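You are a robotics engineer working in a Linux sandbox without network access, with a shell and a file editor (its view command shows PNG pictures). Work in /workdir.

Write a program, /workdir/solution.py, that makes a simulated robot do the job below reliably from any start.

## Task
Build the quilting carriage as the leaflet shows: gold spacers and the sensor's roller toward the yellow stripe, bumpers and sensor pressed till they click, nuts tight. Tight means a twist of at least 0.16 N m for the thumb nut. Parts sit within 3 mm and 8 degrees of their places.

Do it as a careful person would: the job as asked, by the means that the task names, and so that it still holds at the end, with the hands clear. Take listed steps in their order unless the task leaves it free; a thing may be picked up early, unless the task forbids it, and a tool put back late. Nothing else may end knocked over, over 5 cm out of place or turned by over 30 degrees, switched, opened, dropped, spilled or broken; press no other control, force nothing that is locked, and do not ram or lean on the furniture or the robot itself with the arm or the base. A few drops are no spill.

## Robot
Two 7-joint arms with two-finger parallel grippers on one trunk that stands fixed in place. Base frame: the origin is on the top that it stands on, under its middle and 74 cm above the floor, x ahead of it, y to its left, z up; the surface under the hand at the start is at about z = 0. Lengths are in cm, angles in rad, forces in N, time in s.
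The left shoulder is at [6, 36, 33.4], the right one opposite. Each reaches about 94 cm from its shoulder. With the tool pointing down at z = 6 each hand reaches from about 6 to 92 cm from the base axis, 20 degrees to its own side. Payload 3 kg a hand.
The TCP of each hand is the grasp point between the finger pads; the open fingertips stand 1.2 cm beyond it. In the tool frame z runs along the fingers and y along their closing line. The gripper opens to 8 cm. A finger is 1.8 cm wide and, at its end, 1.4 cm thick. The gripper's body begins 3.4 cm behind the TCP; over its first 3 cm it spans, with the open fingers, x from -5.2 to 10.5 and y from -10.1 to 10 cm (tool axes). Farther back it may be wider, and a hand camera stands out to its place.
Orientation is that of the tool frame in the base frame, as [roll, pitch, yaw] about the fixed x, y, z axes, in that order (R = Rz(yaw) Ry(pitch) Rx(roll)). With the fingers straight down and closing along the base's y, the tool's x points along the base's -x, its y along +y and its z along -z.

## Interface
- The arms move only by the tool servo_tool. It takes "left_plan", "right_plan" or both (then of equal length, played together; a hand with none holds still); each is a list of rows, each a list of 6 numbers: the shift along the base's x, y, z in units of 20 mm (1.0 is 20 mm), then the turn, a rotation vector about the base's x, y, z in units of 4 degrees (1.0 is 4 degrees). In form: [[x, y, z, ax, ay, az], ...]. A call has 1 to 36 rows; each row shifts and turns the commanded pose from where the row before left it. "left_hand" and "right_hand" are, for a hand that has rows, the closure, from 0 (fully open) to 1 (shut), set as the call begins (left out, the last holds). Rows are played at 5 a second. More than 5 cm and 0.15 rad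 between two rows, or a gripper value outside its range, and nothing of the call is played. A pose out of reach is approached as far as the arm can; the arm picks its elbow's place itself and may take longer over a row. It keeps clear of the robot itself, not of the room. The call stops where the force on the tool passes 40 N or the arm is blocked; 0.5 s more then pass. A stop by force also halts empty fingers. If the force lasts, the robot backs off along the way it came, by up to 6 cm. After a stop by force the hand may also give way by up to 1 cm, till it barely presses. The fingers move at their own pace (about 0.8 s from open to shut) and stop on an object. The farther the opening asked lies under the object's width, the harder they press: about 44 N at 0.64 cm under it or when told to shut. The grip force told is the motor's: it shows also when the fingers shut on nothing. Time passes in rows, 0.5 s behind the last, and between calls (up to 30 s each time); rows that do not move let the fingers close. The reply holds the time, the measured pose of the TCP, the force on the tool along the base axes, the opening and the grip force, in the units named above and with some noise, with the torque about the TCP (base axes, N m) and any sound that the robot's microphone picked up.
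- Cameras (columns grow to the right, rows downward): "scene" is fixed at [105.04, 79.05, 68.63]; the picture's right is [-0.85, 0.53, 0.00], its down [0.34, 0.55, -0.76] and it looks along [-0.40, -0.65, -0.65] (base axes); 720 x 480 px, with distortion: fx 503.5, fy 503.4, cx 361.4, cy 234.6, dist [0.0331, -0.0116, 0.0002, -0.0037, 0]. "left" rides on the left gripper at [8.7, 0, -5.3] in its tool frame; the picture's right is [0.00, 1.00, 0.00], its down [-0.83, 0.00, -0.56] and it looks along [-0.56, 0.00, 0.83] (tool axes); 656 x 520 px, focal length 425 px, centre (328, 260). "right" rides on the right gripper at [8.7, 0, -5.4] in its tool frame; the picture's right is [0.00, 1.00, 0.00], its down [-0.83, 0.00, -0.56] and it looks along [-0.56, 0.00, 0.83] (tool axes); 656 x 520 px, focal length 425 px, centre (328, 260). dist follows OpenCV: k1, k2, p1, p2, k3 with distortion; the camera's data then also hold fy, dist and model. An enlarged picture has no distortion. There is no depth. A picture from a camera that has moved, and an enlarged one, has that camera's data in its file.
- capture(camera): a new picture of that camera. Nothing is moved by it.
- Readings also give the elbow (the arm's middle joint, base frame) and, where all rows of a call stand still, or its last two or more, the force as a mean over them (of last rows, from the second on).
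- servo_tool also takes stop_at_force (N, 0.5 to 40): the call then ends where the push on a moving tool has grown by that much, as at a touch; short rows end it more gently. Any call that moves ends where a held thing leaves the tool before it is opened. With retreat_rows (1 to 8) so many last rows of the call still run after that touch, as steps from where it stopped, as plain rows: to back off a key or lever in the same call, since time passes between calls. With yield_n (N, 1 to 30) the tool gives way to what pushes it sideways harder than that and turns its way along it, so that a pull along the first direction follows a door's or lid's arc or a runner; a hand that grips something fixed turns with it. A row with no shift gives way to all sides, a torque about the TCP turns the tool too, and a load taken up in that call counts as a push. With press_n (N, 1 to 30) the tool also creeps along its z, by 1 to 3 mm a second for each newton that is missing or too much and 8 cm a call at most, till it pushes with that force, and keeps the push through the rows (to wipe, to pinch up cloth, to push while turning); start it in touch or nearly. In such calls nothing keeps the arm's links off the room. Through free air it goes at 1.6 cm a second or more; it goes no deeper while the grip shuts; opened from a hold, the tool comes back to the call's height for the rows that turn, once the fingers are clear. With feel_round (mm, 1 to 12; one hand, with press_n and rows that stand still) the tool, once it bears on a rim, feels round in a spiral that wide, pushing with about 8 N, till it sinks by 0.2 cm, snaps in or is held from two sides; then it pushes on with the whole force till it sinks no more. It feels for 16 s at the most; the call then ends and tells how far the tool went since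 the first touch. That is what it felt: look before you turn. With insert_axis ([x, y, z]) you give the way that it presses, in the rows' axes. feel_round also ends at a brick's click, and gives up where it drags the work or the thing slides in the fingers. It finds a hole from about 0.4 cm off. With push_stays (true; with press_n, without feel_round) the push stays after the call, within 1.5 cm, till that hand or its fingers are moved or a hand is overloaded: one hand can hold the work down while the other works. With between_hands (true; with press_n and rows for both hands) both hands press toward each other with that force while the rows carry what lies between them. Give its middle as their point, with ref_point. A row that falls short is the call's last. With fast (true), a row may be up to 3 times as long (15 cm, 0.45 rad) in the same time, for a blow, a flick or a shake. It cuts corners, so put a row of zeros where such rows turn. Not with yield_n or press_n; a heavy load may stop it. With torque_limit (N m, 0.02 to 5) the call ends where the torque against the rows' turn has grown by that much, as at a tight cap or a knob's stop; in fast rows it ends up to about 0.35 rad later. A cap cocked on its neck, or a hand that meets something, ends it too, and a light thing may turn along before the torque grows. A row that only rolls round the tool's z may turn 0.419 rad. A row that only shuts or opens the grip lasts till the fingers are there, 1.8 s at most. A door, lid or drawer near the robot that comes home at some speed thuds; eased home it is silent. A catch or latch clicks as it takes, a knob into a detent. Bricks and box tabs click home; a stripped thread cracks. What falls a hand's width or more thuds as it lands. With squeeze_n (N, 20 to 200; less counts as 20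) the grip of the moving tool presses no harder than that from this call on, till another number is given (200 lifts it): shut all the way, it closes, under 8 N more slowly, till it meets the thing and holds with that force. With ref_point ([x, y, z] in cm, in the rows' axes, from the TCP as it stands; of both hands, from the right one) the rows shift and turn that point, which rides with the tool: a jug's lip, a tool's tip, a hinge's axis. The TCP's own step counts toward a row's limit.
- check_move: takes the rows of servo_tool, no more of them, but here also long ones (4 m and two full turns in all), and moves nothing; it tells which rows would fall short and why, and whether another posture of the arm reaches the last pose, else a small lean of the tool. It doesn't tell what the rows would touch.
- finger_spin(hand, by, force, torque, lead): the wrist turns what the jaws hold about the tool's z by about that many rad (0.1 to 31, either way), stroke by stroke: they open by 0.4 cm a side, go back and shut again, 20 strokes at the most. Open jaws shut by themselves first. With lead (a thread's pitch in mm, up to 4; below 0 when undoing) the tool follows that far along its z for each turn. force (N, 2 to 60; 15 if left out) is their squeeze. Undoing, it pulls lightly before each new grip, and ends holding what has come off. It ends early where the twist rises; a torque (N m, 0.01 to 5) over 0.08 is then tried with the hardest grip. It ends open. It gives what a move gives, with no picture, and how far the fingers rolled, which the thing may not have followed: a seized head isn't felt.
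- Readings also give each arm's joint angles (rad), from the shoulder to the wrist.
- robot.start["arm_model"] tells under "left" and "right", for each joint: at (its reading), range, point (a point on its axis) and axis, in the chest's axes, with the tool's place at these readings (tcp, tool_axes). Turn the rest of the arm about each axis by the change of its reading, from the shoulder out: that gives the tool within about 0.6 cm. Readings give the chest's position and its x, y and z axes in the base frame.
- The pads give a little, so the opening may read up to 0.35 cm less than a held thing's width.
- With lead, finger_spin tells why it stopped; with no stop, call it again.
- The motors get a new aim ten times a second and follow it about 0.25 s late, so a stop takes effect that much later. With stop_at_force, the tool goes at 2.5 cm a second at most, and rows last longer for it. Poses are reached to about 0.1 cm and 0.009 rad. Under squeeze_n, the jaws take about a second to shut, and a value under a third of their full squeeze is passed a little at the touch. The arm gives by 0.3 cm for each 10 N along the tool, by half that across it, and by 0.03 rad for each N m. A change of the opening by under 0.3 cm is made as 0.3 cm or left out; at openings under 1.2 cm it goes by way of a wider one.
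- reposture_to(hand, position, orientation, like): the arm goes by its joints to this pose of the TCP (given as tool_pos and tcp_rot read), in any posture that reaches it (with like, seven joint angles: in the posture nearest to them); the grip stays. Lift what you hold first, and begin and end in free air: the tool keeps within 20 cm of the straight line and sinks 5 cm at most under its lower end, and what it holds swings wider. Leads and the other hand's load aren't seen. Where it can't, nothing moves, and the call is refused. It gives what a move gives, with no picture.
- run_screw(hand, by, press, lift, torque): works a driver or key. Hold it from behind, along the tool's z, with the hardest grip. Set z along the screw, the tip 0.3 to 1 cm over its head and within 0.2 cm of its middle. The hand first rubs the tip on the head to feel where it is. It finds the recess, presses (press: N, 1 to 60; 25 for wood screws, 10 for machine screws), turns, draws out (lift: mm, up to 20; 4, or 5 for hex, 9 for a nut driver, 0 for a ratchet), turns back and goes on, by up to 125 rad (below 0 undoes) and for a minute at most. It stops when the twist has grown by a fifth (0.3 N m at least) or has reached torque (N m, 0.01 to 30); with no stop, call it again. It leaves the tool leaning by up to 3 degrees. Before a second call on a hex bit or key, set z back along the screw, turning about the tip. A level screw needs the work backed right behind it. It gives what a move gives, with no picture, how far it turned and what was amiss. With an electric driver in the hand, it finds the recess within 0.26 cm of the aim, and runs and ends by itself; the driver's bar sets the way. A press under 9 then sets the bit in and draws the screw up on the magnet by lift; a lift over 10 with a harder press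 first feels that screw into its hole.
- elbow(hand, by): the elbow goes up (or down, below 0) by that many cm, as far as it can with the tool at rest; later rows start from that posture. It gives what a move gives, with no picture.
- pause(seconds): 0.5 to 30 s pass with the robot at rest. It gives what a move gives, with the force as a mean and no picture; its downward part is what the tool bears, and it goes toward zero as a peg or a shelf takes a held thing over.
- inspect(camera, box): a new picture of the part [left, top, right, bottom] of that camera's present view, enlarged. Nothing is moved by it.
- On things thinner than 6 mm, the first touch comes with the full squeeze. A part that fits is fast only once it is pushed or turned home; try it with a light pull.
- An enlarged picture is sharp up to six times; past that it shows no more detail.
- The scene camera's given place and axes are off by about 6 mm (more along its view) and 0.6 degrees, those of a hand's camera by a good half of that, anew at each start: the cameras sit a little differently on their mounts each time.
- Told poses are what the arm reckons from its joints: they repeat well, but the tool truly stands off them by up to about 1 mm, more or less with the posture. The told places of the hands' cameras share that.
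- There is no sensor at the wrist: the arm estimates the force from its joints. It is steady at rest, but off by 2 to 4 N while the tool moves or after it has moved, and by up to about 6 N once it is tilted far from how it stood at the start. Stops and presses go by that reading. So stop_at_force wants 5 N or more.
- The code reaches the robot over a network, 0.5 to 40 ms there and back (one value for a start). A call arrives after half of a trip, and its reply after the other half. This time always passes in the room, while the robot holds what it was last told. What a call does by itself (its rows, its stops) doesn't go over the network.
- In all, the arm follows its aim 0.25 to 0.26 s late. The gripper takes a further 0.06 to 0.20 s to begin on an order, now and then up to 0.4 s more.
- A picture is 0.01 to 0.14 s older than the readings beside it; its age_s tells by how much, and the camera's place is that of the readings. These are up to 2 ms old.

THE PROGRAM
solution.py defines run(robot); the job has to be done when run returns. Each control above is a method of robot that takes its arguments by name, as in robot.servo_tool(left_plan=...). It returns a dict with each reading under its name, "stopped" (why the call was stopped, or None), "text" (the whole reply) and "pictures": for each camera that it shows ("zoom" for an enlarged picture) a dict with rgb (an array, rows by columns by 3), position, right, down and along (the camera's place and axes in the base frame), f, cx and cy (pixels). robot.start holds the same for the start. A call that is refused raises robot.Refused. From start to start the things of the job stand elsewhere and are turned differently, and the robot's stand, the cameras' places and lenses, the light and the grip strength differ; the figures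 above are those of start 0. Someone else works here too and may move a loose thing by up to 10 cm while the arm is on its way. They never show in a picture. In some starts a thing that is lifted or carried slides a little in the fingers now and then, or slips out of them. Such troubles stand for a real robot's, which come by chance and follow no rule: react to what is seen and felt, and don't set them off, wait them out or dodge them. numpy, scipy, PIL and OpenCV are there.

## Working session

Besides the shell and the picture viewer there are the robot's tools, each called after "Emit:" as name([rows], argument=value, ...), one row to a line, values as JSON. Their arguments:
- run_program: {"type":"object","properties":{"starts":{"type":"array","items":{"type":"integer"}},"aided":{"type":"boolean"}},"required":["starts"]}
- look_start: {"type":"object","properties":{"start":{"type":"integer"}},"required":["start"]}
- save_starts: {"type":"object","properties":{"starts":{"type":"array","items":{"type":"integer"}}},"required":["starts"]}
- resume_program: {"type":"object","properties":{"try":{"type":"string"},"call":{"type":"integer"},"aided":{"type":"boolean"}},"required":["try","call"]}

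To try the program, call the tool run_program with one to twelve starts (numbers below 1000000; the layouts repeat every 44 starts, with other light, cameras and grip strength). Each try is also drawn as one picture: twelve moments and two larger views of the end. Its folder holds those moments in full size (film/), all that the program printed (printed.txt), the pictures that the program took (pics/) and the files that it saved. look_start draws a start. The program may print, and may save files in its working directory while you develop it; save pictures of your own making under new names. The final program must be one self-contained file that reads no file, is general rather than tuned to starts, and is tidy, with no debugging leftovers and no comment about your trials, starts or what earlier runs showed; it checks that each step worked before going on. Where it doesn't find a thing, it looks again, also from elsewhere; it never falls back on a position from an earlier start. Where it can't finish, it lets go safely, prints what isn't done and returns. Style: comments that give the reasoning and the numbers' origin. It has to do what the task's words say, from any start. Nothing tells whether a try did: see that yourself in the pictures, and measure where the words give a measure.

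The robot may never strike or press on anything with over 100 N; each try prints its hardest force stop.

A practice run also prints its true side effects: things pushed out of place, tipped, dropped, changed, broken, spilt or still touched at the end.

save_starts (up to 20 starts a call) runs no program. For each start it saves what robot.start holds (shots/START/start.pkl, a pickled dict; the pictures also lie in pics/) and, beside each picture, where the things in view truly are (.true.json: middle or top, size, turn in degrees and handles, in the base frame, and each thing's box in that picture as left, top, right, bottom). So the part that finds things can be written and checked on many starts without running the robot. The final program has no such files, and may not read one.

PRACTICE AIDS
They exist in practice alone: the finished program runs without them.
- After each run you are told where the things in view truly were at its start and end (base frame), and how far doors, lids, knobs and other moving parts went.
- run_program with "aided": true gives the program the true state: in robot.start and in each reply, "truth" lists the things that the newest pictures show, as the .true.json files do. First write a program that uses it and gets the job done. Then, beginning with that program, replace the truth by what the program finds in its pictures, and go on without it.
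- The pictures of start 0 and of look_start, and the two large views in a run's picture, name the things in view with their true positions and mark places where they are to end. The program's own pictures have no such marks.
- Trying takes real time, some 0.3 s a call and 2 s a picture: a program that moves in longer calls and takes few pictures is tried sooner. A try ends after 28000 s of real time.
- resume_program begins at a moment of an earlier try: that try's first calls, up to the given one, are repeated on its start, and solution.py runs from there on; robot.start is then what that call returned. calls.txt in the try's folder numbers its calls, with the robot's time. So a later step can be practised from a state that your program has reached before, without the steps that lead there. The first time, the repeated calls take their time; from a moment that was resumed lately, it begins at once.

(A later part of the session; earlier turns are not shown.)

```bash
    def slide_in(self, entry, depth):
        """Lowers the part into its hole or onto its stud, feeling round if it lands on the rim."""
        arm = self.grip.arm
        # Chamfers pull the part in from 1.5 mm off, which takes about 10 N against the arm's give.
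        if arm.feel(entry.shifted(-depth * UP), 12, step=0.15) and arm.pose.p[2] > entry.p[2] - 0.3:
            arm.play([arm.aim] * 3, press_n=8, feel_round=4)
            log("ROUND", short(arm.reply)[0])
            arm.take_stock()
            if arm.pose.p[2] > entry.p[2] - 0.3:
                raise Trouble(f"a {self.grip.part.kind.name} did not find its place")

    def press_home(self, seated):
        """Presses till the catch snaps. The arm gives 0.3 cm for each 10 N, so the aim lies under the seat."""
        arm = self.grip.arm
        for force in (30, 38):
            arm.feel(arm.stance.at_height(seated.p[2] - 1.9), force, step=0.15)
            if "snap" in arm.sounds or "click" in arm.sounds:
                break
        else:
            raise Trouble(f"the {self.grip.part.kind.name} did not click")
        if not arm.reply["stopped"]:
            arm.move([arm.stance.at_height(arm.pose.p[2] + 0.1)])

    def stroke(self, arm, axis, start, end):
        """Turns a nut from one yaw to another, with the TCP at `axis`. Gives the twist that it then bore.

        The wrist's torque reading is off by 0.1 N m after any move, but steady at rest. So the
        twist is the change of the reading as the fingers open.
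        """
        if not arm.holding:
            arm.roll(start)
            arm.move([Stance(axis, start)])    # centred anew each time, lest the loose plate be dragged along
            arm.set_fingers(0)
            if abs(arm.gap - NUT.width) > 0.4:
                self.grip = None
                raise Missing("a thumb nut has come off its stud")
        arm.roll(end)
        loaded = arm.twist
        arm.play([arm.aim] * 5, NUT.width + 0.9)
        log("stroke", round(start - end), round(loaded - arm.twist, 2), arm.pose.p - axis, arm.reply["time_s"])
        return abs(loaded - arm.twist)

    def screw_on(self, entry, seated, stud):
        """Starts a nut on its thread, runs it down and tightens it."""
        grip, arm = self.grip, self.grip.arm
        if not arm.feel(entry.shifted(-0.8 * UP), step=0.15):
            raise Missing("a thumb nut missed its stud")
        log("nut touch", arm.pose.p - entry.p)
        top = arm.pose.p[2] - 0.06    # 2 N of the arm's give, for the thread to take
        arm.move([arm.stance.at_height(top)])
        middle, turned, twist = arm.middle_yaw(stud), 0.0, 0.0
        start, end = arm.stance.yaw, middle - STROKE
        for _ in range(24):
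            twist = self.stroke(arm, np.r_[stud[:2], max(top - PITCH * turned / 360, seated.p[2])], start, end)
            turned += start - end
            if twist > TIGHT:
                return log("TIGHT", round(turned), round(twist, 2))
            # Once it is down, short strokes will do: what the ribs let the fingers bear differs from stroke to stroke.
            start, end = (middle + 20, middle - 20) if twist > 0.1 else (middle + STROKE, middle - STROKE)
        raise Trouble("a thumb nut does not get tight")

    def check_seat(self, arm, slot, part):
        """Looks whether the part just let go sits in its place; if not it counts as loose again."""
        world, kind, seated = self.world, slot.kind, slot.pose(self.world)
        view = arm.look(seated.p, 3.4)
        edges, flat = EdgeSearch(view, seated.p, 1.2), (0.3, 0.3, 0.01, 1, 1, 10)
        starts = [edges.slide(kind.shape, seated @ Pose(R=turn_z(turn)))[1] for turn in ((0, 15, 30, 45) if kind is GOLD else (0,))]
        support, pose = best_fit(view, kind.shape, starts + [seated], flat)
        off = 0.0
        if slot.on_stud:
            # Seen aslant, a part that hangs too high seems to lie beside the stud's tip, or a nut beside its wheel.
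            shape, z = (WHEEL.shape, 3.0) if kind is NUT else (STUD, STUD_TOP)
            starts = [Pose([pose.p[0] + x, pose.p[1] + y, z]) for x, y in itertools.product((0, -0.3, 0.3), repeat=2)]
            seen, axis = best_fit(view, shape, starts, flat)
            off = flat_distance(axis.p, pose.p)
            log("axis", round(seen, 2), round(off, 2))
        log("VERIFY", slot, round(support, 2), pose.p - seated.p, round(pose.tilt, 1), round(wrap(pose.yaw - seated.yaw)))
        show(view, [(kind.shape, pose)] + ([(shape, axis)] if slot.on_stud else []), "verify")
        if support < 0.5 or off > 0.25:
            raise Trouble(f"the {slot} does not sit right")
        world.parts.remove(part)
        world.fitted.append(part)
        if flat_distance(pose.p, seated.p) > 0.35:
            self.check_plate()

    def recover(self, trouble):
        """Gets the hands empty and clear after a step went wrong, and looks round again if things have moved."""
        if self.grip is not None and not self.grip.arm.holding:
            self.grip = None
        for arm in self.arms:
            if arm.pose.p[2] < 8.5:
                if not arm.holding:
                    arm.set_fingers(max(arm.opening, min(arm.gap + 1, FULL_GAP)))
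                arm.move([arm.stance.at_height(9)], shift=1)
        if self.grip is not None:
            self.put_away()
        if isinstance(trouble, Missing):
            self.check_plate()
            self.survey()

    def insist(self, step, tries):
        """Does a step, recovering from what goes wrong in it or in the recovery itself. Tells whether it was done."""
        trouble = None
        for _ in range(tries):
            try:
                if trouble is not None:
                    self.recover(trouble)
                step()
                return True
            except Trouble as new:
                log("TROUBLE", new)
                print(f"trouble: {new}")
                trouble = new
        return False

    def fit(self, slot):
        log("=====", slot, self.arms[0].reply["time_s"], round(time.time() - T0))
        self.fetch(slot)
        self.mount(slot)

    def build(self):
        self.find_plate()
        for arm in self.arms[::-1]:
            self.calibrate(arm)
        self.survey()
        for slot in leaflet_order():
            if not self.insist(lambda: self.fit(slot), 8):
                log("GIVEUP", slot)
                return
        for arm in self.arms:
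            self.park(arm)
        log("DONE", round(time.time() - T0))


def run(robot):
    Job(robot).build()
E
python3 - <<'E'
from ed import *
sub('k_build.py','''        self.tours = 0
''','''        self.tours = 0
        self.failures = []    # the places where fetching a part went wrong
''')
sub('f_world.py','''        self.failures = 0
''','')
E
sed -i 's/plans(w,part,slot,arms,arms)/plans(w,part,slot,arms)/; s/if part.level and part.kind in (NUT,WASHER,SENSOR): continue/if part.level and part.kind in (NUT,WASHER,SENSOR) and 0: continue/' t7.py; ./build.sh; python3 t7.py 25 42 7 2>&1 | cut -c1-170 | awk '{t=$NF+0; if (t>1.0 || $0 ~ /None None/ || $0 !~ /None/) print}'
```

```text
25 bumper [60.9 58.8  1. ] 90 -> ('left', 9, 46.0, 3.2, 0.51, 0.87) (array([64.2, 47.8,  2.9]), -75, -38.0, 6, True) 0.1s
25 thumb  [43.3 47.6  1.4] 54 -> ('left', 0, 0.0, 3.9, 0.18, 0.6) (array([58.1, -9. ,  2.5]), 30, 46.0, 8, False) 0.1s
25 thumb  [70.  42.   1.3] 90 -> ('left', -180, -25.0, 3.9, 0.83, 0.6) (array([57. , -8.8,  2.5]), -210, 46.0, 19, False) 0.1s
25 bumper [41.  27.6  1. ] 90 -> ('left', 9, 30.0, 3.2, 0.21, 0.38) (array([57.4, -9.7,  2.6]), 60, 30.0, 90, False) 0.6s
25 gold s [ 32.8 -13.4   0.6] 0 -> ('right', 98, -15.0, 3.2, 0.97, 1.0) (array([57.7, -9. ,  2.5]), 90, -15.0, 0, False) 0.2s
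25 round  [ 70.4 -19.3   1. ] 36 -> ('right', 5, 15.0, 3.2, 0.16, 1.0) (array([61. , -9.2,  2.5]), 0, -19.0, 2, False) 0.1s
25 wheel [ 63.4 -24.6   1.3] 12 -> ('right', 94, 0.0, 6.0, 0.54, 0.66) (array([59.7, -9. ,  2.4]), 90, 11.0, 1, False) 0.1s
25 wheel [ 56.7 -33.9   0.8] 0 -> ('right', 0, 0.0, 6.0, 3.91, 0.66) (array([57.7, -9.2,  2.3]), 0, 0.0, 0, False) 0.6s
42 bumper [74.6 27.4  1.1] 103 -> ('left', -77, 15.0, 3.2, 0.2, 0.6) (array([73.4, 33.9,  1.7]), 60, 1.0, 89, False) 0.6s
42 bumper [73.6  8.   1. ] 90 -> ('left', -10, -15.0, 3.7, 0.91, 0.58) (array([71.9, 35.5,  1.6]), 0, 6.0, 90, False) 0.3s
42 wheel [16.5 -8.9  1.3] 12 -> ('left', -46, 0.0, 6.0, 0.44, 0.66) (array([ 19.5, -16.2,   2.4]), -60, 11.0, 1, False) 0.2s
7 bumper [70.2 57.1  1. ] 90 -> ('left', -50, 41.0, 3.2, 0.29, 0.84) (array([64.5, 47.5,  2.9]), -105, -38.0, 11, True) 0.1s
7 bumper [69.2 27.6  1. ] 90 -> ('left', 21, 15.0, 3.2, 1.11, 0.48) (array([ 57.4, -10.4,   2.5]), 30, 15.0, 90, False) 0.3s
7 wheel [ 32.2 -10.6   0.8] 0 -> ('right', 90, -15.0, 6.0, 0.7, 0.75) (array([52. , -9.9,  2.5]), 90, -15.0, 0, False) 1.1s
7 wheel [ 67.7 -12.7   1.5] 20 -> ('right', -1, 15.0, 6.0, 0.19, 0.66) (array([ 59.5, -10.1,   2.3]), 0, -4.0, 1, False) 0.1s
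```

```bash
cd /workdir && ls && wc -l src/*.py && cat build.sh lg.sh ed.py
```

```text
__pycache__
build.sh
ed.py
lg.sh
mont.py
pics
runs
shots
solution.py
src
start0
t1.py
t10.py
t2.py
t3.py
t4.py
t5.py
t6.py
t7.py
t8.py
t9.py
tools.py
util.py
    84 src/a_head.py
    17 src/a_log.py
   230 src/b_shapes.py
   159 src/c_view.py
    90 src/d_colour.py
   238 src/e_arm.py
   173 src/f_world.py
   107 src/g_survey.py
    88 src/h_locate.py
   299 src/i_plan.py
   161 src/k_build.py
   376 src/l_job.py
    33 src/x_collect.py
    12 src/x_elbow.py
    77 src/x_exp.py
    28 src/x_exp2.py
    25 src/x_nut.py
    18 src/x_probe.py
  2215 total
#!/bin/bash
cd /workdir; cat src/[a-w]_*.py $1 > solution.py; python3 -m py_compile solution.py
#!/bin/bash
grep -v "^   [lr] \|^    \[v\|^plate\|^leaflet\|^survey\|^look\|^sight\|^grip" runs/$1/log.txt | cut -c1-${2:-200}
def sub(f,a,b,n=1):
    s=open('/workdir/src/'+f).read(); assert s.count(a)>=1,(f,a); open('/workdir/src/'+f,'w').write(s.replace(a,b) if n==0 else s.replace(a,b,n))
def between(f,a,b,new):
    s=open('/workdir/src/'+f).read(); i=s.index(a); j=s.index(b,i+1) if b else len(s); open('/workdir/src/'+f,'w').write(s[:i]+new+s[j:])
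```

```bash
cd /workdir && cat src/a_head.py src/a_log.py src/b_shapes.py src/c_view.py src/d_colour.py
```

```text
"""Builds the quilting carriage in the leaflet's order: sensor, bumpers, spacers, wheels, washers, nuts.

Parts are found by colour in pictures from the hand cameras, and located by fitting their known
outlines to the edges in enlarged pictures. Every grasp and every fit is checked by sight or feel.
Lengths are in cm, angles in degrees unless a name says otherwise, forces in N.
"""
import itertools

import cv2
import numpy as np
from scipy.optimize import least_squares
from scipy.spatial.transform import Rotation

UP = np.array([0.0, 0.0, 1.0])


def unit(v):
    return v / np.maximum(np.linalg.norm(v, axis=-1, keepdims=True), 1e-12)


def spin(vector):
    """Rotation matrix of a rotation vector in rad."""
    return cv2.Rodrigues(np.asarray(vector, float))[0]


def turn_z(degrees):
    return spin(np.radians(degrees) * UP)


def heading(degrees):
    return np.array([np.cos(np.radians(degrees)), np.sin(np.radians(degrees)), 0.0])


def bearing(v):
    return np.degrees(np.arctan2(v[1], v[0]))


def wrap(degrees):
    return (degrees + 180) % 360 - 180


def angle_between(a, b):
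    return np.degrees(np.arccos(np.clip(unit(a) @ unit(b), -1, 1)))


def flat_distance(a, b):
    return np.hypot(a[0] - b[0], a[1] - b[1])


class Pose:
    """A rigid placement: position p and rotation matrix R."""

    def __init__(self, p=(0, 0, 0), R=None):
        self.p = np.array(p, float)
        self.R = np.eye(3) if R is None else np.array(R, float)

    def __call__(self, points):
        return np.asarray(points, float) @ self.R.T + self.p

    def __matmul__(self, other):
        return Pose(self(other.p), self.R @ other.R)

    def local(self, points):
        return (np.asarray(points, float) - self.p) @ self.R

    def inverse(self):
        return Pose(-self.p @ self.R, self.R.T)

    def shifted(self, by):
        return Pose(self.p + by, self.R)

    @property
    def axis(self):
        return self.R[:, 2]

    @property
    def yaw(self):
        return bearing(self.R[:, 0])

    @property
    def tilt(self):
        return angle_between(self.axis, UP)


import time
T0=time.time(); np.set_printoptions(suppress=True,precision=2,linewidth=200)
def log(*a):
    with open("log.txt", "a") as f:
        print(*a, file=f)
N=[0]
def show(v,items,name):
    im=v.rgb.copy()
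    for shape,pose in items:
        e=shape.outline(pose.local(v.camera.p)); P=pose(e[:,:3]); P=P[v.shows(P)]
        for u in v.project(P): cv2.circle(im,tuple((u*4).astype(int)),4,(0,255,255),-1,shift=2)
    N[0]+=1; cv2.imwrite(f'v{N[0]:03d}_{name}.jpg',im[...,::-1]); log(f'    [v{N[0]:03d}]')
def short(r):
    skip=('right_','chest','left_','right j','left j','time_s')
    return [l for l in r['text'].split('\n') if not l.startswith(skip)],[k for k in r if not k.startswith(('left','right','chest','text','pictures','time'))]


# ---------------------------------------------------------------- shapes of the things

class Shape:
    """The edges of a thing in its own frame, with the convex solids that can hide them."""

    def __init__(self, spacing=0.1):
        self.spacing = spacing
        self.edges = np.zeros((0, 7))    # point, tangent, weight
        self.barrels = []                # round sides, whose outline depends on the eye
        self.solids = []                 # (normals, offsets)
        self.corners = []                # of each solid
        self.hull = np.zeros((0, 3))     # all of those together

    def line(self, a, b, weight=1.0, spacing=None):
        self.edges = np.vstack([self.edges, self._segment(a, b, weight, spacing or self.spacing)])
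        return self

    @staticmethod
    def _segment(a, b, weight, spacing):
        a, b = np.array(a, float), np.array(b, float)
        n = max(2, int(np.linalg.norm(b - a) / spacing))
        points = a + (np.arange(n)[:, None] + 0.5) / n * (b - a)
        return np.hstack([points, np.tile(unit(b - a), (n, 1)), np.full((n, 1), weight)])

    def circle(self, r, z, weight=1.0, at=(0, 0)):
        t = np.linspace(0, 2 * np.pi, max(20, int(2 * np.pi * r / self.spacing)), endpoint=False)
        c, s = np.cos(t), np.sin(t)
        ring = np.stack([at[0] + r * c, at[1] + r * s, z + 0 * t, -s, c, 0 * t, weight + 0 * t], 1)
        self.edges = np.vstack([self.edges, ring])
        return self

    def polygon(self, corners, z, weight=1.0, spacing=None):
        for a, b in zip(corners, np.roll(corners, -1, 0)):
            self.line([*a, z], [*b, z], weight, spacing)
        return self

    def prism(self, corners, z0, z1):
        """A solid over an anticlockwise polygon."""
        corners = np.array(corners, float)
        side = unit(np.roll(corners, -1, 0) - corners)
        normals = np.vstack([np.stack([side[:, 1], -side[:, 0], 0 * side[:, 0]], 1), UP, -UP])
        self.solids.append((normals, np.r_[(normals[:-2, :2] * corners).sum(1), z1, -z0]))
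        self.corners.append(np.vstack([np.c_[corners, np.full(len(corners), z)] for z in (z0, z1)]))
        self.hull = np.vstack(self.corners)
        return self

    def cylinder(self, r, z0, z1, weight=1.0, at=(0, 0)):
        if weight:
            self.barrels.append((np.array(at, float), r, z0, z1, weight))
        return self.prism(regular(r, 24) + at, z0, z1)

    def hides(self, points, eye):
        """Which points lie behind a solid. Solids are shrunk by 0.1 mm, lest they hide their own edges."""
        hidden = np.zeros(len(points), bool)
        for normals, offsets in self.solids:
            room = offsets - 0.01 - points @ normals.T
            rate = (eye - points) @ normals.T
            t = room / np.where(np.abs(rate) < 1e-9, 1e-9, rate)
            enter = np.where(rate < -1e-9, t, 0).max(1)
            leave = np.where(rate >= -1e-9, t, 1).min(1)
            hidden |= leave > np.maximum(enter, 0)
        return hidden

    def outline(self, eye, every=1):
        """The edge samples seen from an eye given in the thing's frame."""
        parts = [self.edges]
        for at, r, z0, z1, weight in self.barrels:
            to_eye = eye[:2] - at
            if np.linalg.norm(to_eye) > 1.5 * r:
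                for sign in (-1, 1):
                    t = np.arctan2(to_eye[1], to_eye[0]) + sign * np.arccos(r / np.linalg.norm(to_eye))
                    xy = at + r * np.array([np.cos(t), np.sin(t)])
                    parts.append(self._segment([*xy, z0], [*xy, z1], weight, self.spacing))
        edges = np.vstack(parts)[::every]
        return edges[~self.hides(edges[:, :3], eye)]

    def lowest(self, R):
        """How far the thing reaches below its origin when it is turned by R."""
        return -(self.hull @ R[2]).min()


def regular(r, n):
    t = np.arange(n) * 2 * np.pi / n
    return r * np.stack([np.cos(t), np.sin(t)], 1)


def rectangle(x0, x1, y0, y1):
    return np.array([[x0, y0], [x1, y0], [x1, y1], [x0, y1]], float)


# All sizes were measured in enlarged pictures. The plate's frame lies on the table under its
# middle, with x toward the yellow stripe.
PLATE_HALF = (8.5, 13.0)
PLATE_TOP = 1.0
STUD_TOP = 5.1
NUT_START = 0.17    # a nut slips this far over a stud's chamfer before the thread takes
STUDS = np.array([[5.5, 7.5], [5.5, -7.5], [-5.5, 7.5], [-5.5, -7.5]])    # the stripe's pair first
BUMPER_HOLES = np.array([[0.0, -11.6], [0.0, 11.6]])
SENSOR_HOLES = np.array([[0.0, -1.2], [0.0, 1.2]])
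STRIPE = (7.38, 8.22, -11.8, 11.8)

# The holder board carries the washers on pegs and has spare holes that take a bumper's stem.
HOLDER_HALF, HOLDER_TOP = (11.5, 10.0), 1.2
HOLDER_HOLES = np.array([[2.8, 5.7], [8.4, 5.7]])
PEGS, PEG_TOP = np.array([[-8.4, -6.9], [-2.8, -6.9], [2.8, -6.9], [8.4, -6.9]]), 2.0
TRAY_HALF, TRAY_TOP = (11.5, 10.5), 0.8


def holes_shape(r, places=((0, 0),)):
    shape = Shape(0.05)
    for at in places:
        shape.circle(r, 0, at=at)
    return shape


def board_shape(half, top, holes=()):
    shape = Shape(0.1).polygon(rectangle(-half[0], half[0], -half[1], half[1]), top, spacing=0.6)
    for at in holes:
        shape.circle(0.475, top, at=at)
    return shape


def plate_shape(covers=()):
    """The plate's marks and edges; `covers` are (x, y, radius, top) of the parts on it."""
    shape = Shape()
    for x, y, r, top in covers:
        shape.prism(regular(r + 0.1, 10) + (x, y), 0, top)
    for at in STUDS:
        shape.circle(0.3, STUD_TOP, at=at)
    for at in BUMPER_HOLES:
        shape.circle(0.44, PLATE_TOP, at=at)
    for at in SENSOR_HOLES:
        shape.circle(0.34, PLATE_TOP, at=at)
    hx, hy = PLATE_HALF
    for sign in (-1, 1):
        shape.line([sign * hx, 1.5 - hy, PLATE_TOP], [sign * hx, hy - 1.5, PLATE_TOP], 0.5, spacing=0.7)
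        shape.line([1.5 - hx, sign * hy, PLATE_TOP], [hx - 1.5, sign * hy, PLATE_TOP], 0.5, spacing=0.5)
    return shape.polygon(rectangle(*STRIPE), PLATE_TOP, spacing=0.5)


def ring_shape(radius, face, half, side_weight):
    """A chamfered ring with a 9 mm bore. Bright steel mirrors the table, so its sides count for little."""
    shape = Shape().cylinder(radius, 0.05 - half, half - 0.05, side_weight).cylinder(face, -half, half, 0)
    for sign in (-1, 1):
        shape.circle(face, sign * half).circle(0.45, sign * half, 1.5).circle(radius, sign * (half - 0.05), side_weight / 2)
    return shape


def wheel_shape():
    shape = Shape(0.15).cylinder(2.33, -0.8, 0.8, 0)
    for sign in (-1, 1):
        shape.circle(2.33, sign * 0.8).circle(0.85, sign * 0.8).circle(0.45, sign * 0.8, 2)
        shape.circle(2.4, sign * 0.73, 0.5).cylinder(2.4, *sorted([sign * 0.4, sign * 0.73]))
    return shape


def hexagon_shape():
    shape = Shape().prism(regular(1.1, 6), -0.6, 0.6).prism(regular(1.155, 6), -0.55, 0.55)
    for sign in (-1, 1):
        shape.polygon(regular(1.1, 6), sign * 0.6).polygon(regular(0.45, 6), sign * 0.6)
        shape.polygon(regular(1.155, 6), sign * 0.55, 0.4)
    for corner in regular(1.155, 6):
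        shape.line([*corner, -0.55], [*corner, 0.55], 0.6)
    return shape


def nut_shape():
    """A ribbed knob on a brass boss."""
    shape = Shape().cylinder(1.27, -0.55, 0.55, 0).cylinder(1.34, -0.46, 0.46).cylinder(0.8, -1.05, -0.55)
    shape.circle(1.27, 0.55).circle(0.43, 0.55, 1.5).circle(1.34, 0.46, 0.3).circle(1.34, -0.48, 0.6)
    return shape.circle(0.8, -0.56).circle(0.8, -1.03).circle(0.43, -1.05)


def bumper_shape():
    """A chamfered head on a tapered stem."""
    shape = Shape().cylinder(1.0, -0.9, 0.7).cylinder(0.8, 0.7, 0.9, 0).cylinder(0.4, -1.37, -0.9, 1.5)
    shape.cylinder(0.27, -1.6, -1.37, 0)
    return shape.circle(1.0, -0.9).circle(1.0, 0.7, 0.7).circle(0.8, 0.9, 0.7).circle(0.27, -1.6)


def sensor_shape():
    """A box on two pegs, with the roller on an arm along x. The box's edges are rounded by about 1 mm."""
    box = rectangle(-1.47, 1.47, -2.17, 2.17)
    shape = Shape(0.15).prism(box, -0.83, 0.82).polygon(box, 0.82).polygon(box, -0.83)
    for corner in box:
        shape.line([*corner, -0.83], [*corner, 0.82], 0.6)
    for at in SENSOR_HOLES:
        shape.cylinder(0.3, -1.55, -0.85, at=at)
    roller = (2.6, 0)
    shape.prism(rectangle(1.5, 3.1, -0.55, 0.55), -0.1, 0.95).cylinder(1.1, 0.95, 1.65, at=roller)
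    return shape.circle(1.09, 0.96, at=roller).circle(1.09, 1.65, at=roller).circle(0.3, 1.85, 2, at=roller)


class Kind:
    """A kind of part. Its frame lies in the middle of what the fingers take, with z up once it is fitted."""

    def __init__(self, name, count, shape, width, colour, tilts, period=0, two_sided=False, shoulder=None):
        self.name, self.count, self.shape, self.colour = name, count, shape, colour
        self.width = width              # between the fingers
        self.tilts = tilts              # the attitudes that it is looked for in
        self.period = period            # the turn about its axis after which it looks the same; 0 if it is round
        self.two_sided = two_sided      # either face may be up
        self.below = shape.lowest(np.eye(3))
        self.shoulder = shoulder or self.below    # the face that it is seated on lies this far under the origin
        self.above = shape.hull[:, 2].max()
        self.radius = np.linalg.norm(shape.hull[:, :2], axis=1).max()

    def attitudes(self):
        """(tilt, rotation) for every way that the part may lie, in steps of 10 or 15 degrees."""
        for tilt in self.tilts:
            level = tilt % 180 == 0
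            # Leaning, a hexagon can be rolled any way, and the sensor can lie on either of its ends.
            rolls = (0,) if level else (0, 15, 30, 45) if self.period == 60 else (0, 90, 270) if self.period and tilt == 90 else (0,)
            for azimuth, roll in itertools.product(range(0, max(self.period, 1), 10) if level else range(0, 360, 15), rolls):
                yield tilt, turn_z(azimuth) @ spin([0, np.radians(tilt), 0]) @ turn_z(roll)


STUD = Shape(0.05).cylinder(0.4, -0.85, -0.1).circle(0.3, 0, 2).circle(0.4, -0.1)    # its bright tip, from the top
HOLDER = board_shape(HOLDER_HALF, HOLDER_TOP, HOLDER_HOLES)
TRAY = board_shape(TRAY_HALF, TRAY_TOP)
SENSOR = Kind("sensor", 1, sensor_shape(), 4.4, "azure", (0, 15, -15, 27, -27, 50, -50, -90, 90, -165), 360, shoulder=0.85)
BUMPER = Kind("bumper", 2, bumper_shape(), 2.0, "crimson", (0, 20, 60, 75, 90, 105, 120, 180), shoulder=0.9)
GOLD = Kind("gold spacer", 2, hexagon_shape(), 2.0, "gold", (0, 20, 35, 50, 90), 60, two_sided=True)
ROUND = Kind("round spacer", 2, ring_shape(1.0, 0.95, 0.6, 0.5), 2.0, "steel", (0, 20, 35, 50, 90), two_sided=True)
WHEEL = Kind("wheel", 4, wheel_shape(), 4.8, "white", (0, 12, 22, 35, 90), two_sided=True)
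WASHER = Kind("washer", 4, ring_shape(1.1, 1.05, 0.15, 0.3), 2.2, "steel", (0, 15, 30), two_sided=True)
NUT = Kind("thumb nut", 4, nut_shape(), 2.7, "purple", (0, 22, 42, 57, 72, 90, 110, 155, 180))
KINDS = (SENSOR, BUMPER, GOLD, ROUND, WHEEL, WASHER, NUT)


# ---------------------------------------------------------------- pictures and outline fitting

class View:
    """A picture with its camera's pose (axes: right, down, along) and, for a hand camera, the tool's."""

    def __init__(self, picture, correction=Pose(), tool=None, gap=8.0, mat=None):
        self.rgb = np.ascontiguousarray(picture["rgb"], np.uint8)
        axes = np.stack([picture["right"], picture["down"], picture["along"]], 1)
        self.told = Pose(picture["position"], Rotation.from_matrix(axes).as_matrix())
        self.camera = self.told @ correction
        self.f = picture["f"]
        self.centre = np.array([picture["cx"], picture["cy"]])
        if picture.get("dist") is not None:
            lens = np.array([[self.f, 0, self.centre[0]], [0, picture["fy"], self.centre[1]], [0, 0, 1]])
            self.rgb = cv2.undistort(self.rgb, lens, np.array(picture["dist"], float))
        self.tool = tool
        self.fingers = Shape()
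        if tool is not None:
            for y0, y1 in ((gap / 2 - 0.05, gap / 2 + 3), (-gap / 2 - 3, -gap / 2 + 0.05)):
                self.fingers.prism(rectangle(-1.2, 1.2, y0, y1), -4, 1.35)
        self.smooth = cv2.GaussianBlur(self.rgb.astype(np.float32), (0, 0), 1.0)
        self.masked = np.zeros(self.rgb.shape[:2], np.uint8)    # known things, to be left out of charts
        self.ground = None                                      # where it shows bare ground, once that is asked
        self.mat = mat_colour(self.rgb) if mat is None else mat

    def project(self, points):
        c = self.camera.local(points)
        return self.centre + self.f * c[..., :2] / np.maximum(c[..., 2:], 1e-3)

    def on_level(self, pixel, z):
        """Where the ray through a pixel meets the level z."""
        ray = self.camera.R @ np.r_[(np.asarray(pixel) - self.centre) / self.f, 1]
        return self.camera.p + ray * (z - self.camera.p[2]) / ray[2]

    def scale(self, point):
        """Pixels to the cm at a point."""
        return self.f / max(self.camera.local(point)[2], 1e-3)

    def shows(self, points, border=3):
        uv = self.project(points)
        seen = ((uv > border) & (uv < np.array(self.rgb.shape[1::-1]) - 1 - border)).all(1)
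        if self.tool is not None:
            seen &= ~self.fingers.hides(self.tool.local(points), self.tool.local(self.camera.p))
        return seen

    def silhouette(self, solids):
        """A mask of convex solids, each given by its corners."""
        mask = np.zeros(self.rgb.shape[:2], np.uint8)
        for corners in solids:
            if self.camera.local(corners)[:, 2].min() > 1:
                cv2.fillConvexPoly(mask, cv2.convexHull(self.project(corners).round().astype(np.int32)), 1)
        return mask

    def sample(self, image, uv):
        uv = uv.astype(np.float32)
        return cv2.remap(image, uv[..., 0], uv[..., 1], cv2.INTER_LINEAR, borderMode=cv2.BORDER_REPLICATE)


def match_edges(view, shape, pose, reach):
    """Looks for an edge across each visible sample of the outline, up to `reach` cm to either side.

    Gives the samples (own frame), their normals in the picture, the pixels found, the samples'
    weights and how clear each edge is (0 to 1).
    """
    edges = shape.outline(pose.local(view.camera.p))
    edges = edges[view.shows(pose(edges[:, :3]))]
    if not len(edges):
        return np.zeros((0, 3)), np.zeros((0, 2)), np.zeros((0, 2)), np.zeros(0), np.zeros(0)
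    uv = view.project(pose(edges[:, :3]))
    along = unit(view.project(pose(edges[:, :3] + 0.01 * edges[:, 3:6])) - uv)
    normal = along[:, ::-1] * [1, -1]
    span = max(2.0, reach * view.scale(pose.p))
    steps = np.arange(-np.ceil(span) - 2, np.ceil(span) + 2.5)
    across = uv[:, None] + steps[None, :, None] * normal[:, None]
    profile = sum(view.sample(view.smooth, across + k * along[:, None]) for k in (-1.5, 0, 1.5)) / 3
    slope = np.linalg.norm(profile[:, 2:] - profile[:, :-2], axis=2) / 2
    slope /= profile.mean((1, 2))[:, None] + 20    # relative to the brightness, so that shade does not weaken an edge
    inner, steps = slope[:, 1:-1], steps[2:-2]
    peak = (inner >= slope[:, :-2]) & (inner > slope[:, 2:])
    best = (peak * np.sqrt(inner) * np.exp(-(steps / span) ** 2)).argmax(1)
    rows = np.arange(len(uv))
    a, b, c = (slope[rows, best + k] for k in range(3))
    offset = steps[best] + np.clip((a - c) / (2 * np.minimum(a - 2 * b + c, -1e-9)), -0.5, 0.5)
    # Grain and wood fibres give slopes of up to 0.015 a pixel, the parts' edges 0.04 and more.
    clear = peak[rows, best] * np.clip((b - 0.012) / 0.03, 0, 1)
    return edges[:, :3], normal, uv + offset[:, None] * normal, edges[:, 6], clear


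def edge_support(views, shape, pose):
    """The share of the visible outline that lies on an edge of the pictures."""
    hit = total = 0.0
    for view in views:
        points, normal, found, weight, clear = match_edges(view, shape, pose, 0.04)
        miss = ((found - view.project(pose(points))) * normal).sum(1) / max(1.0, 0.035 * view.scale(pose.p))
        hit += (weight * clear * np.exp(-0.5 * miss ** 2)).sum()
        total += weight.sum()
    return hit / max(total, 10.0)


def fit_pose(views, shape, pose, play, floor=None, reaches=(0.2, 0.15, 0.1, 0.07, 0.05, 0.04, 0.03), frame=np.eye(3)):
    """Draws a pose onto the pictures' edges.

    `play` is how far the start may be off: three shifts (cm) and three turns (degrees) in the axes
    of `frame`. With `floor`, the thing's lowest point is taken to rest at that level.
    """
    sigma = np.r_[play[:3], np.radians(play[3:])]
    prior = np.kron(np.eye(2), frame.T) / sigma[:, None]
    start = pose
    for reach in reaches:
        drift = np.r_[pose.p - start.p, Rotation.from_matrix(pose.R @ start.R.T).as_rotvec()]
        rows, misses = [prior], [-prior @ drift]
        for view in views:
            points, normal, found, weight, clear = match_edges(view, shape, pose, reach)
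            world = pose(points)
            c = view.camera.local(world)
            slope = np.c_[normal, -(normal * c[:, :2]).sum(1) / c[:, 2]] * view.f / c[:, 2:] @ view.camera.R.T
            miss = ((found - view.project(world)) * normal).sum(1)
            scale = view.scale(pose.p)
            trust = np.sqrt(weight * clear / (1 + (miss / max(0.8, 0.4 * reach * scale)) ** 2) ** 2)
            trust /= max(1.0, 0.04 * scale)    # one sample is good to about a pixel or 0.4 mm
            rows.append(np.c_[slope, np.cross(world - pose.p, slope)] * trust[:, None])
            misses.append(miss * trust)
        if floor is not None:
            rows.append(np.array([[0, 0, 1, 0, 0, 0]]) / 0.02)
            misses.append([(floor + shape.lowest(pose.R) - pose.p[2]) / 0.02])
        step = np.linalg.lstsq(np.vstack(rows), np.concatenate(misses), rcond=None)[0]
        pose = Pose(pose.p + step[:3], spin(step[3:]) @ pose.R)
    return pose


class Chart:
    """A level of the world as a picture from straight above: rows run along x, columns along y."""

    def __init__(self, low, high, per_cm):
        self.low, self.per_cm = np.array(low[:2], float), per_cm
        axes = [np.arange(low[k], high[k], 1 / per_cm) for k in (0, 1)]
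        self.xy = np.stack(np.meshgrid(*axes, indexing="ij"), -1)

    def points(self, z):
        return np.dstack([self.xy, np.full(self.xy.shape[:2], z)])

    def draw(self, view, z):
        """The view's colours at level z, and where it shows that level."""
        points = self.points(z)
        blur = 0.4 * view.scale(points.mean((0, 1))) / self.per_cm
        image = view.rgb.astype(np.float32)
        if 0.6 < blur < 8:
            image = cv2.GaussianBlur(image, (0, 0), blur)
        uv = view.project(points)
        seen = view.shows(points.reshape(-1, 3)).reshape(points.shape[:2])
        return view.sample(image, uv), seen & (view.sample(view.masked, uv) == 0)

    def cell(self, point):
        return np.round((np.asarray(point)[..., :2] - self.low) * self.per_cm).astype(int)

    def point(self, cell, z=0.0):
        return np.r_[self.low + np.asarray(cell) / self.per_cm, z]


# ---------------------------------------------------------------- colours

class Colours:
    """Tells the materials apart by log(R/G), log(B/G) and log(G), each taken relative to the green mat.

    The mat is in every wide picture, so this cancels the camera's cast and exposure. Measured values:
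    mat (0, 0, 0), plate (0.36, 0.19, -0.5), wood (0.46, -0.07, 0.3), paper and steel (0.35, 0.15, any).
    """

    def __init__(self, rgb, mat):
        r, g, b = np.moveaxis(np.log(rgb.astype(np.float32) + 4), -1, 0)
        red, blue, light = r - g - mat[0], b - g - mat[1], g - mat[2]
        self.mat = (red < 0.17) & (blue < 0.17)
        self.wood = (red > 0.3) & (red < 0.68) & (blue > -0.24) & (blue < 0.05) & (light > -0.7)
        self.grey = (red > 0.17) & (red < 0.55) & (blue > 0.05) & (blue < 0.32)
        self.yellow = (red > 0.25) & (red < 0.95) & (blue < -0.27)
        self.dark = self.grey & (light < 0.05)
        self.black = self.grey & (light < -0.25)
        self.pale = self.grey & (light > -0.1)
        self.ground = self.mat | self.wood
        self.white = self.grey & (light > 0.1)
        self.steel = self.grey & ~self.black
        self.gold = self.yellow
        self.crimson = (red > 1.2) & (blue > -0.3) & (blue < 0.42)
        self.purple = (red > 0.58) & (red < 1.45) & (blue > 0.27) & (blue > 0.33 * red)
        self.azure = (blue > 0.42) & (red < 0.35)


def mat_colour(rgb):
    """The mat's log colour in a picture: the median of its greenest pixels."""
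    r, g, b = np.log(rgb[::3, ::3].reshape(-1, 3).astype(np.float32) + 4).T
    green = (r - g < -0.14) & (b - g < -0.04) & (g > 3.8)
    if green.sum() < 200:
        return np.array([-0.27, -0.17, 4.75])    # the usual value
    return np.median(np.stack([r - g, b - g, g], 1)[green], 0)


def material_maps(views, chart, z, names):
    """For each material, the share of the views that show it at each place. Near and steep views count most."""
    maps, total = dict.fromkeys(names, 0.0), 1e-9
    for view in views:
        rgb, seen = chart.draw(view, z)
        colours = Colours(rgb, view.mat)
        ray = view.camera.p - chart.points(z)
        weight = seen * (30 * ray[..., 2] / (ray ** 2).sum(2)) ** 4
        for name in names:
            maps[name] = maps[name] + getattr(colours, name) * weight
        total = total + weight
    return {name: (maps[name] / total).astype(np.float32) for name in names}


def find_pattern(chart, maps, patches, yaws, allowed=True):
    """The best place and yaw for a pattern of (rectangle, material, weight) patches, with its score."""
    half = int(max(np.linalg.norm(rectangle(*box), axis=1).max() for box, _, _ in patches) * chart.per_cm) + 1
    grid = np.stack(np.meshgrid(*[np.arange(-half, half + 1) / chart.per_cm] * 2, indexing="ij"), -1)
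    best = (-np.inf, None)
    for yaw in yaws:
        x, y = np.moveaxis(grid @ turn_z(yaw)[:2, :2], -1, 0)
        kernels = {}
        for (x0, x1, y0, y1), name, weight in patches:
            inside = np.clip(np.minimum.reduce([x - x0, x1 - x, y - y0, y1 - y]) * chart.per_cm + 0.5, 0, 1)
            kernels[name] = kernels.get(name, 0) + weight * inside / inside.sum()
        score = sum(cv2.filter2D(maps[name], -1, kernel, borderType=cv2.BORDER_CONSTANT)
                    for name, kernel in kernels.items())
        score = np.where(allowed, score, -np.inf)
        cell = np.unravel_index(score.argmax(), score.shape)
        if score[cell] > best[0]:
            best = (score[cell], Pose(chart.point(cell), turn_z(yaw)))
    return best


def surround(hx, hy, width, name, weight):
    """Patches for a band round a rectangle."""
    bands = [(-hx - width, -hx, -hy, hy), (hx, hx + width, -hy, hy),
             (-hx, hx, -hy - width, -hy), (-hx, hx, hy, hy + width)]
    return [(band, name, weight / 4) for band in bands]


def spot_plate(views):
    """The plate's rough pose: a dark rectangle with a yellow stripe and mat round it. None if not seen."""
    chart = Chart((10, -45), (90, 60), 2)
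    maps = material_maps(views, chart, PLATE_TOP, ("dark", "yellow", "mat"))
    hx, hy = PLATE_HALF
    patches = [((-hx, STRIPE[0], -hy, hy), "dark", 1), (STRIPE, "yellow", 0.7)]
    patches += surround(hx, hy, 2, "dark", -0.5) + surround(hx, hy, 2, "mat", 0.5)
    rough = find_pattern(chart, maps, patches, np.arange(0, 360, 6))[1]
    score, pose = find_pattern(chart, maps, patches, rough.yaw + np.arange(-5, 5.1))
    return pose if score > 0.8 else None
```

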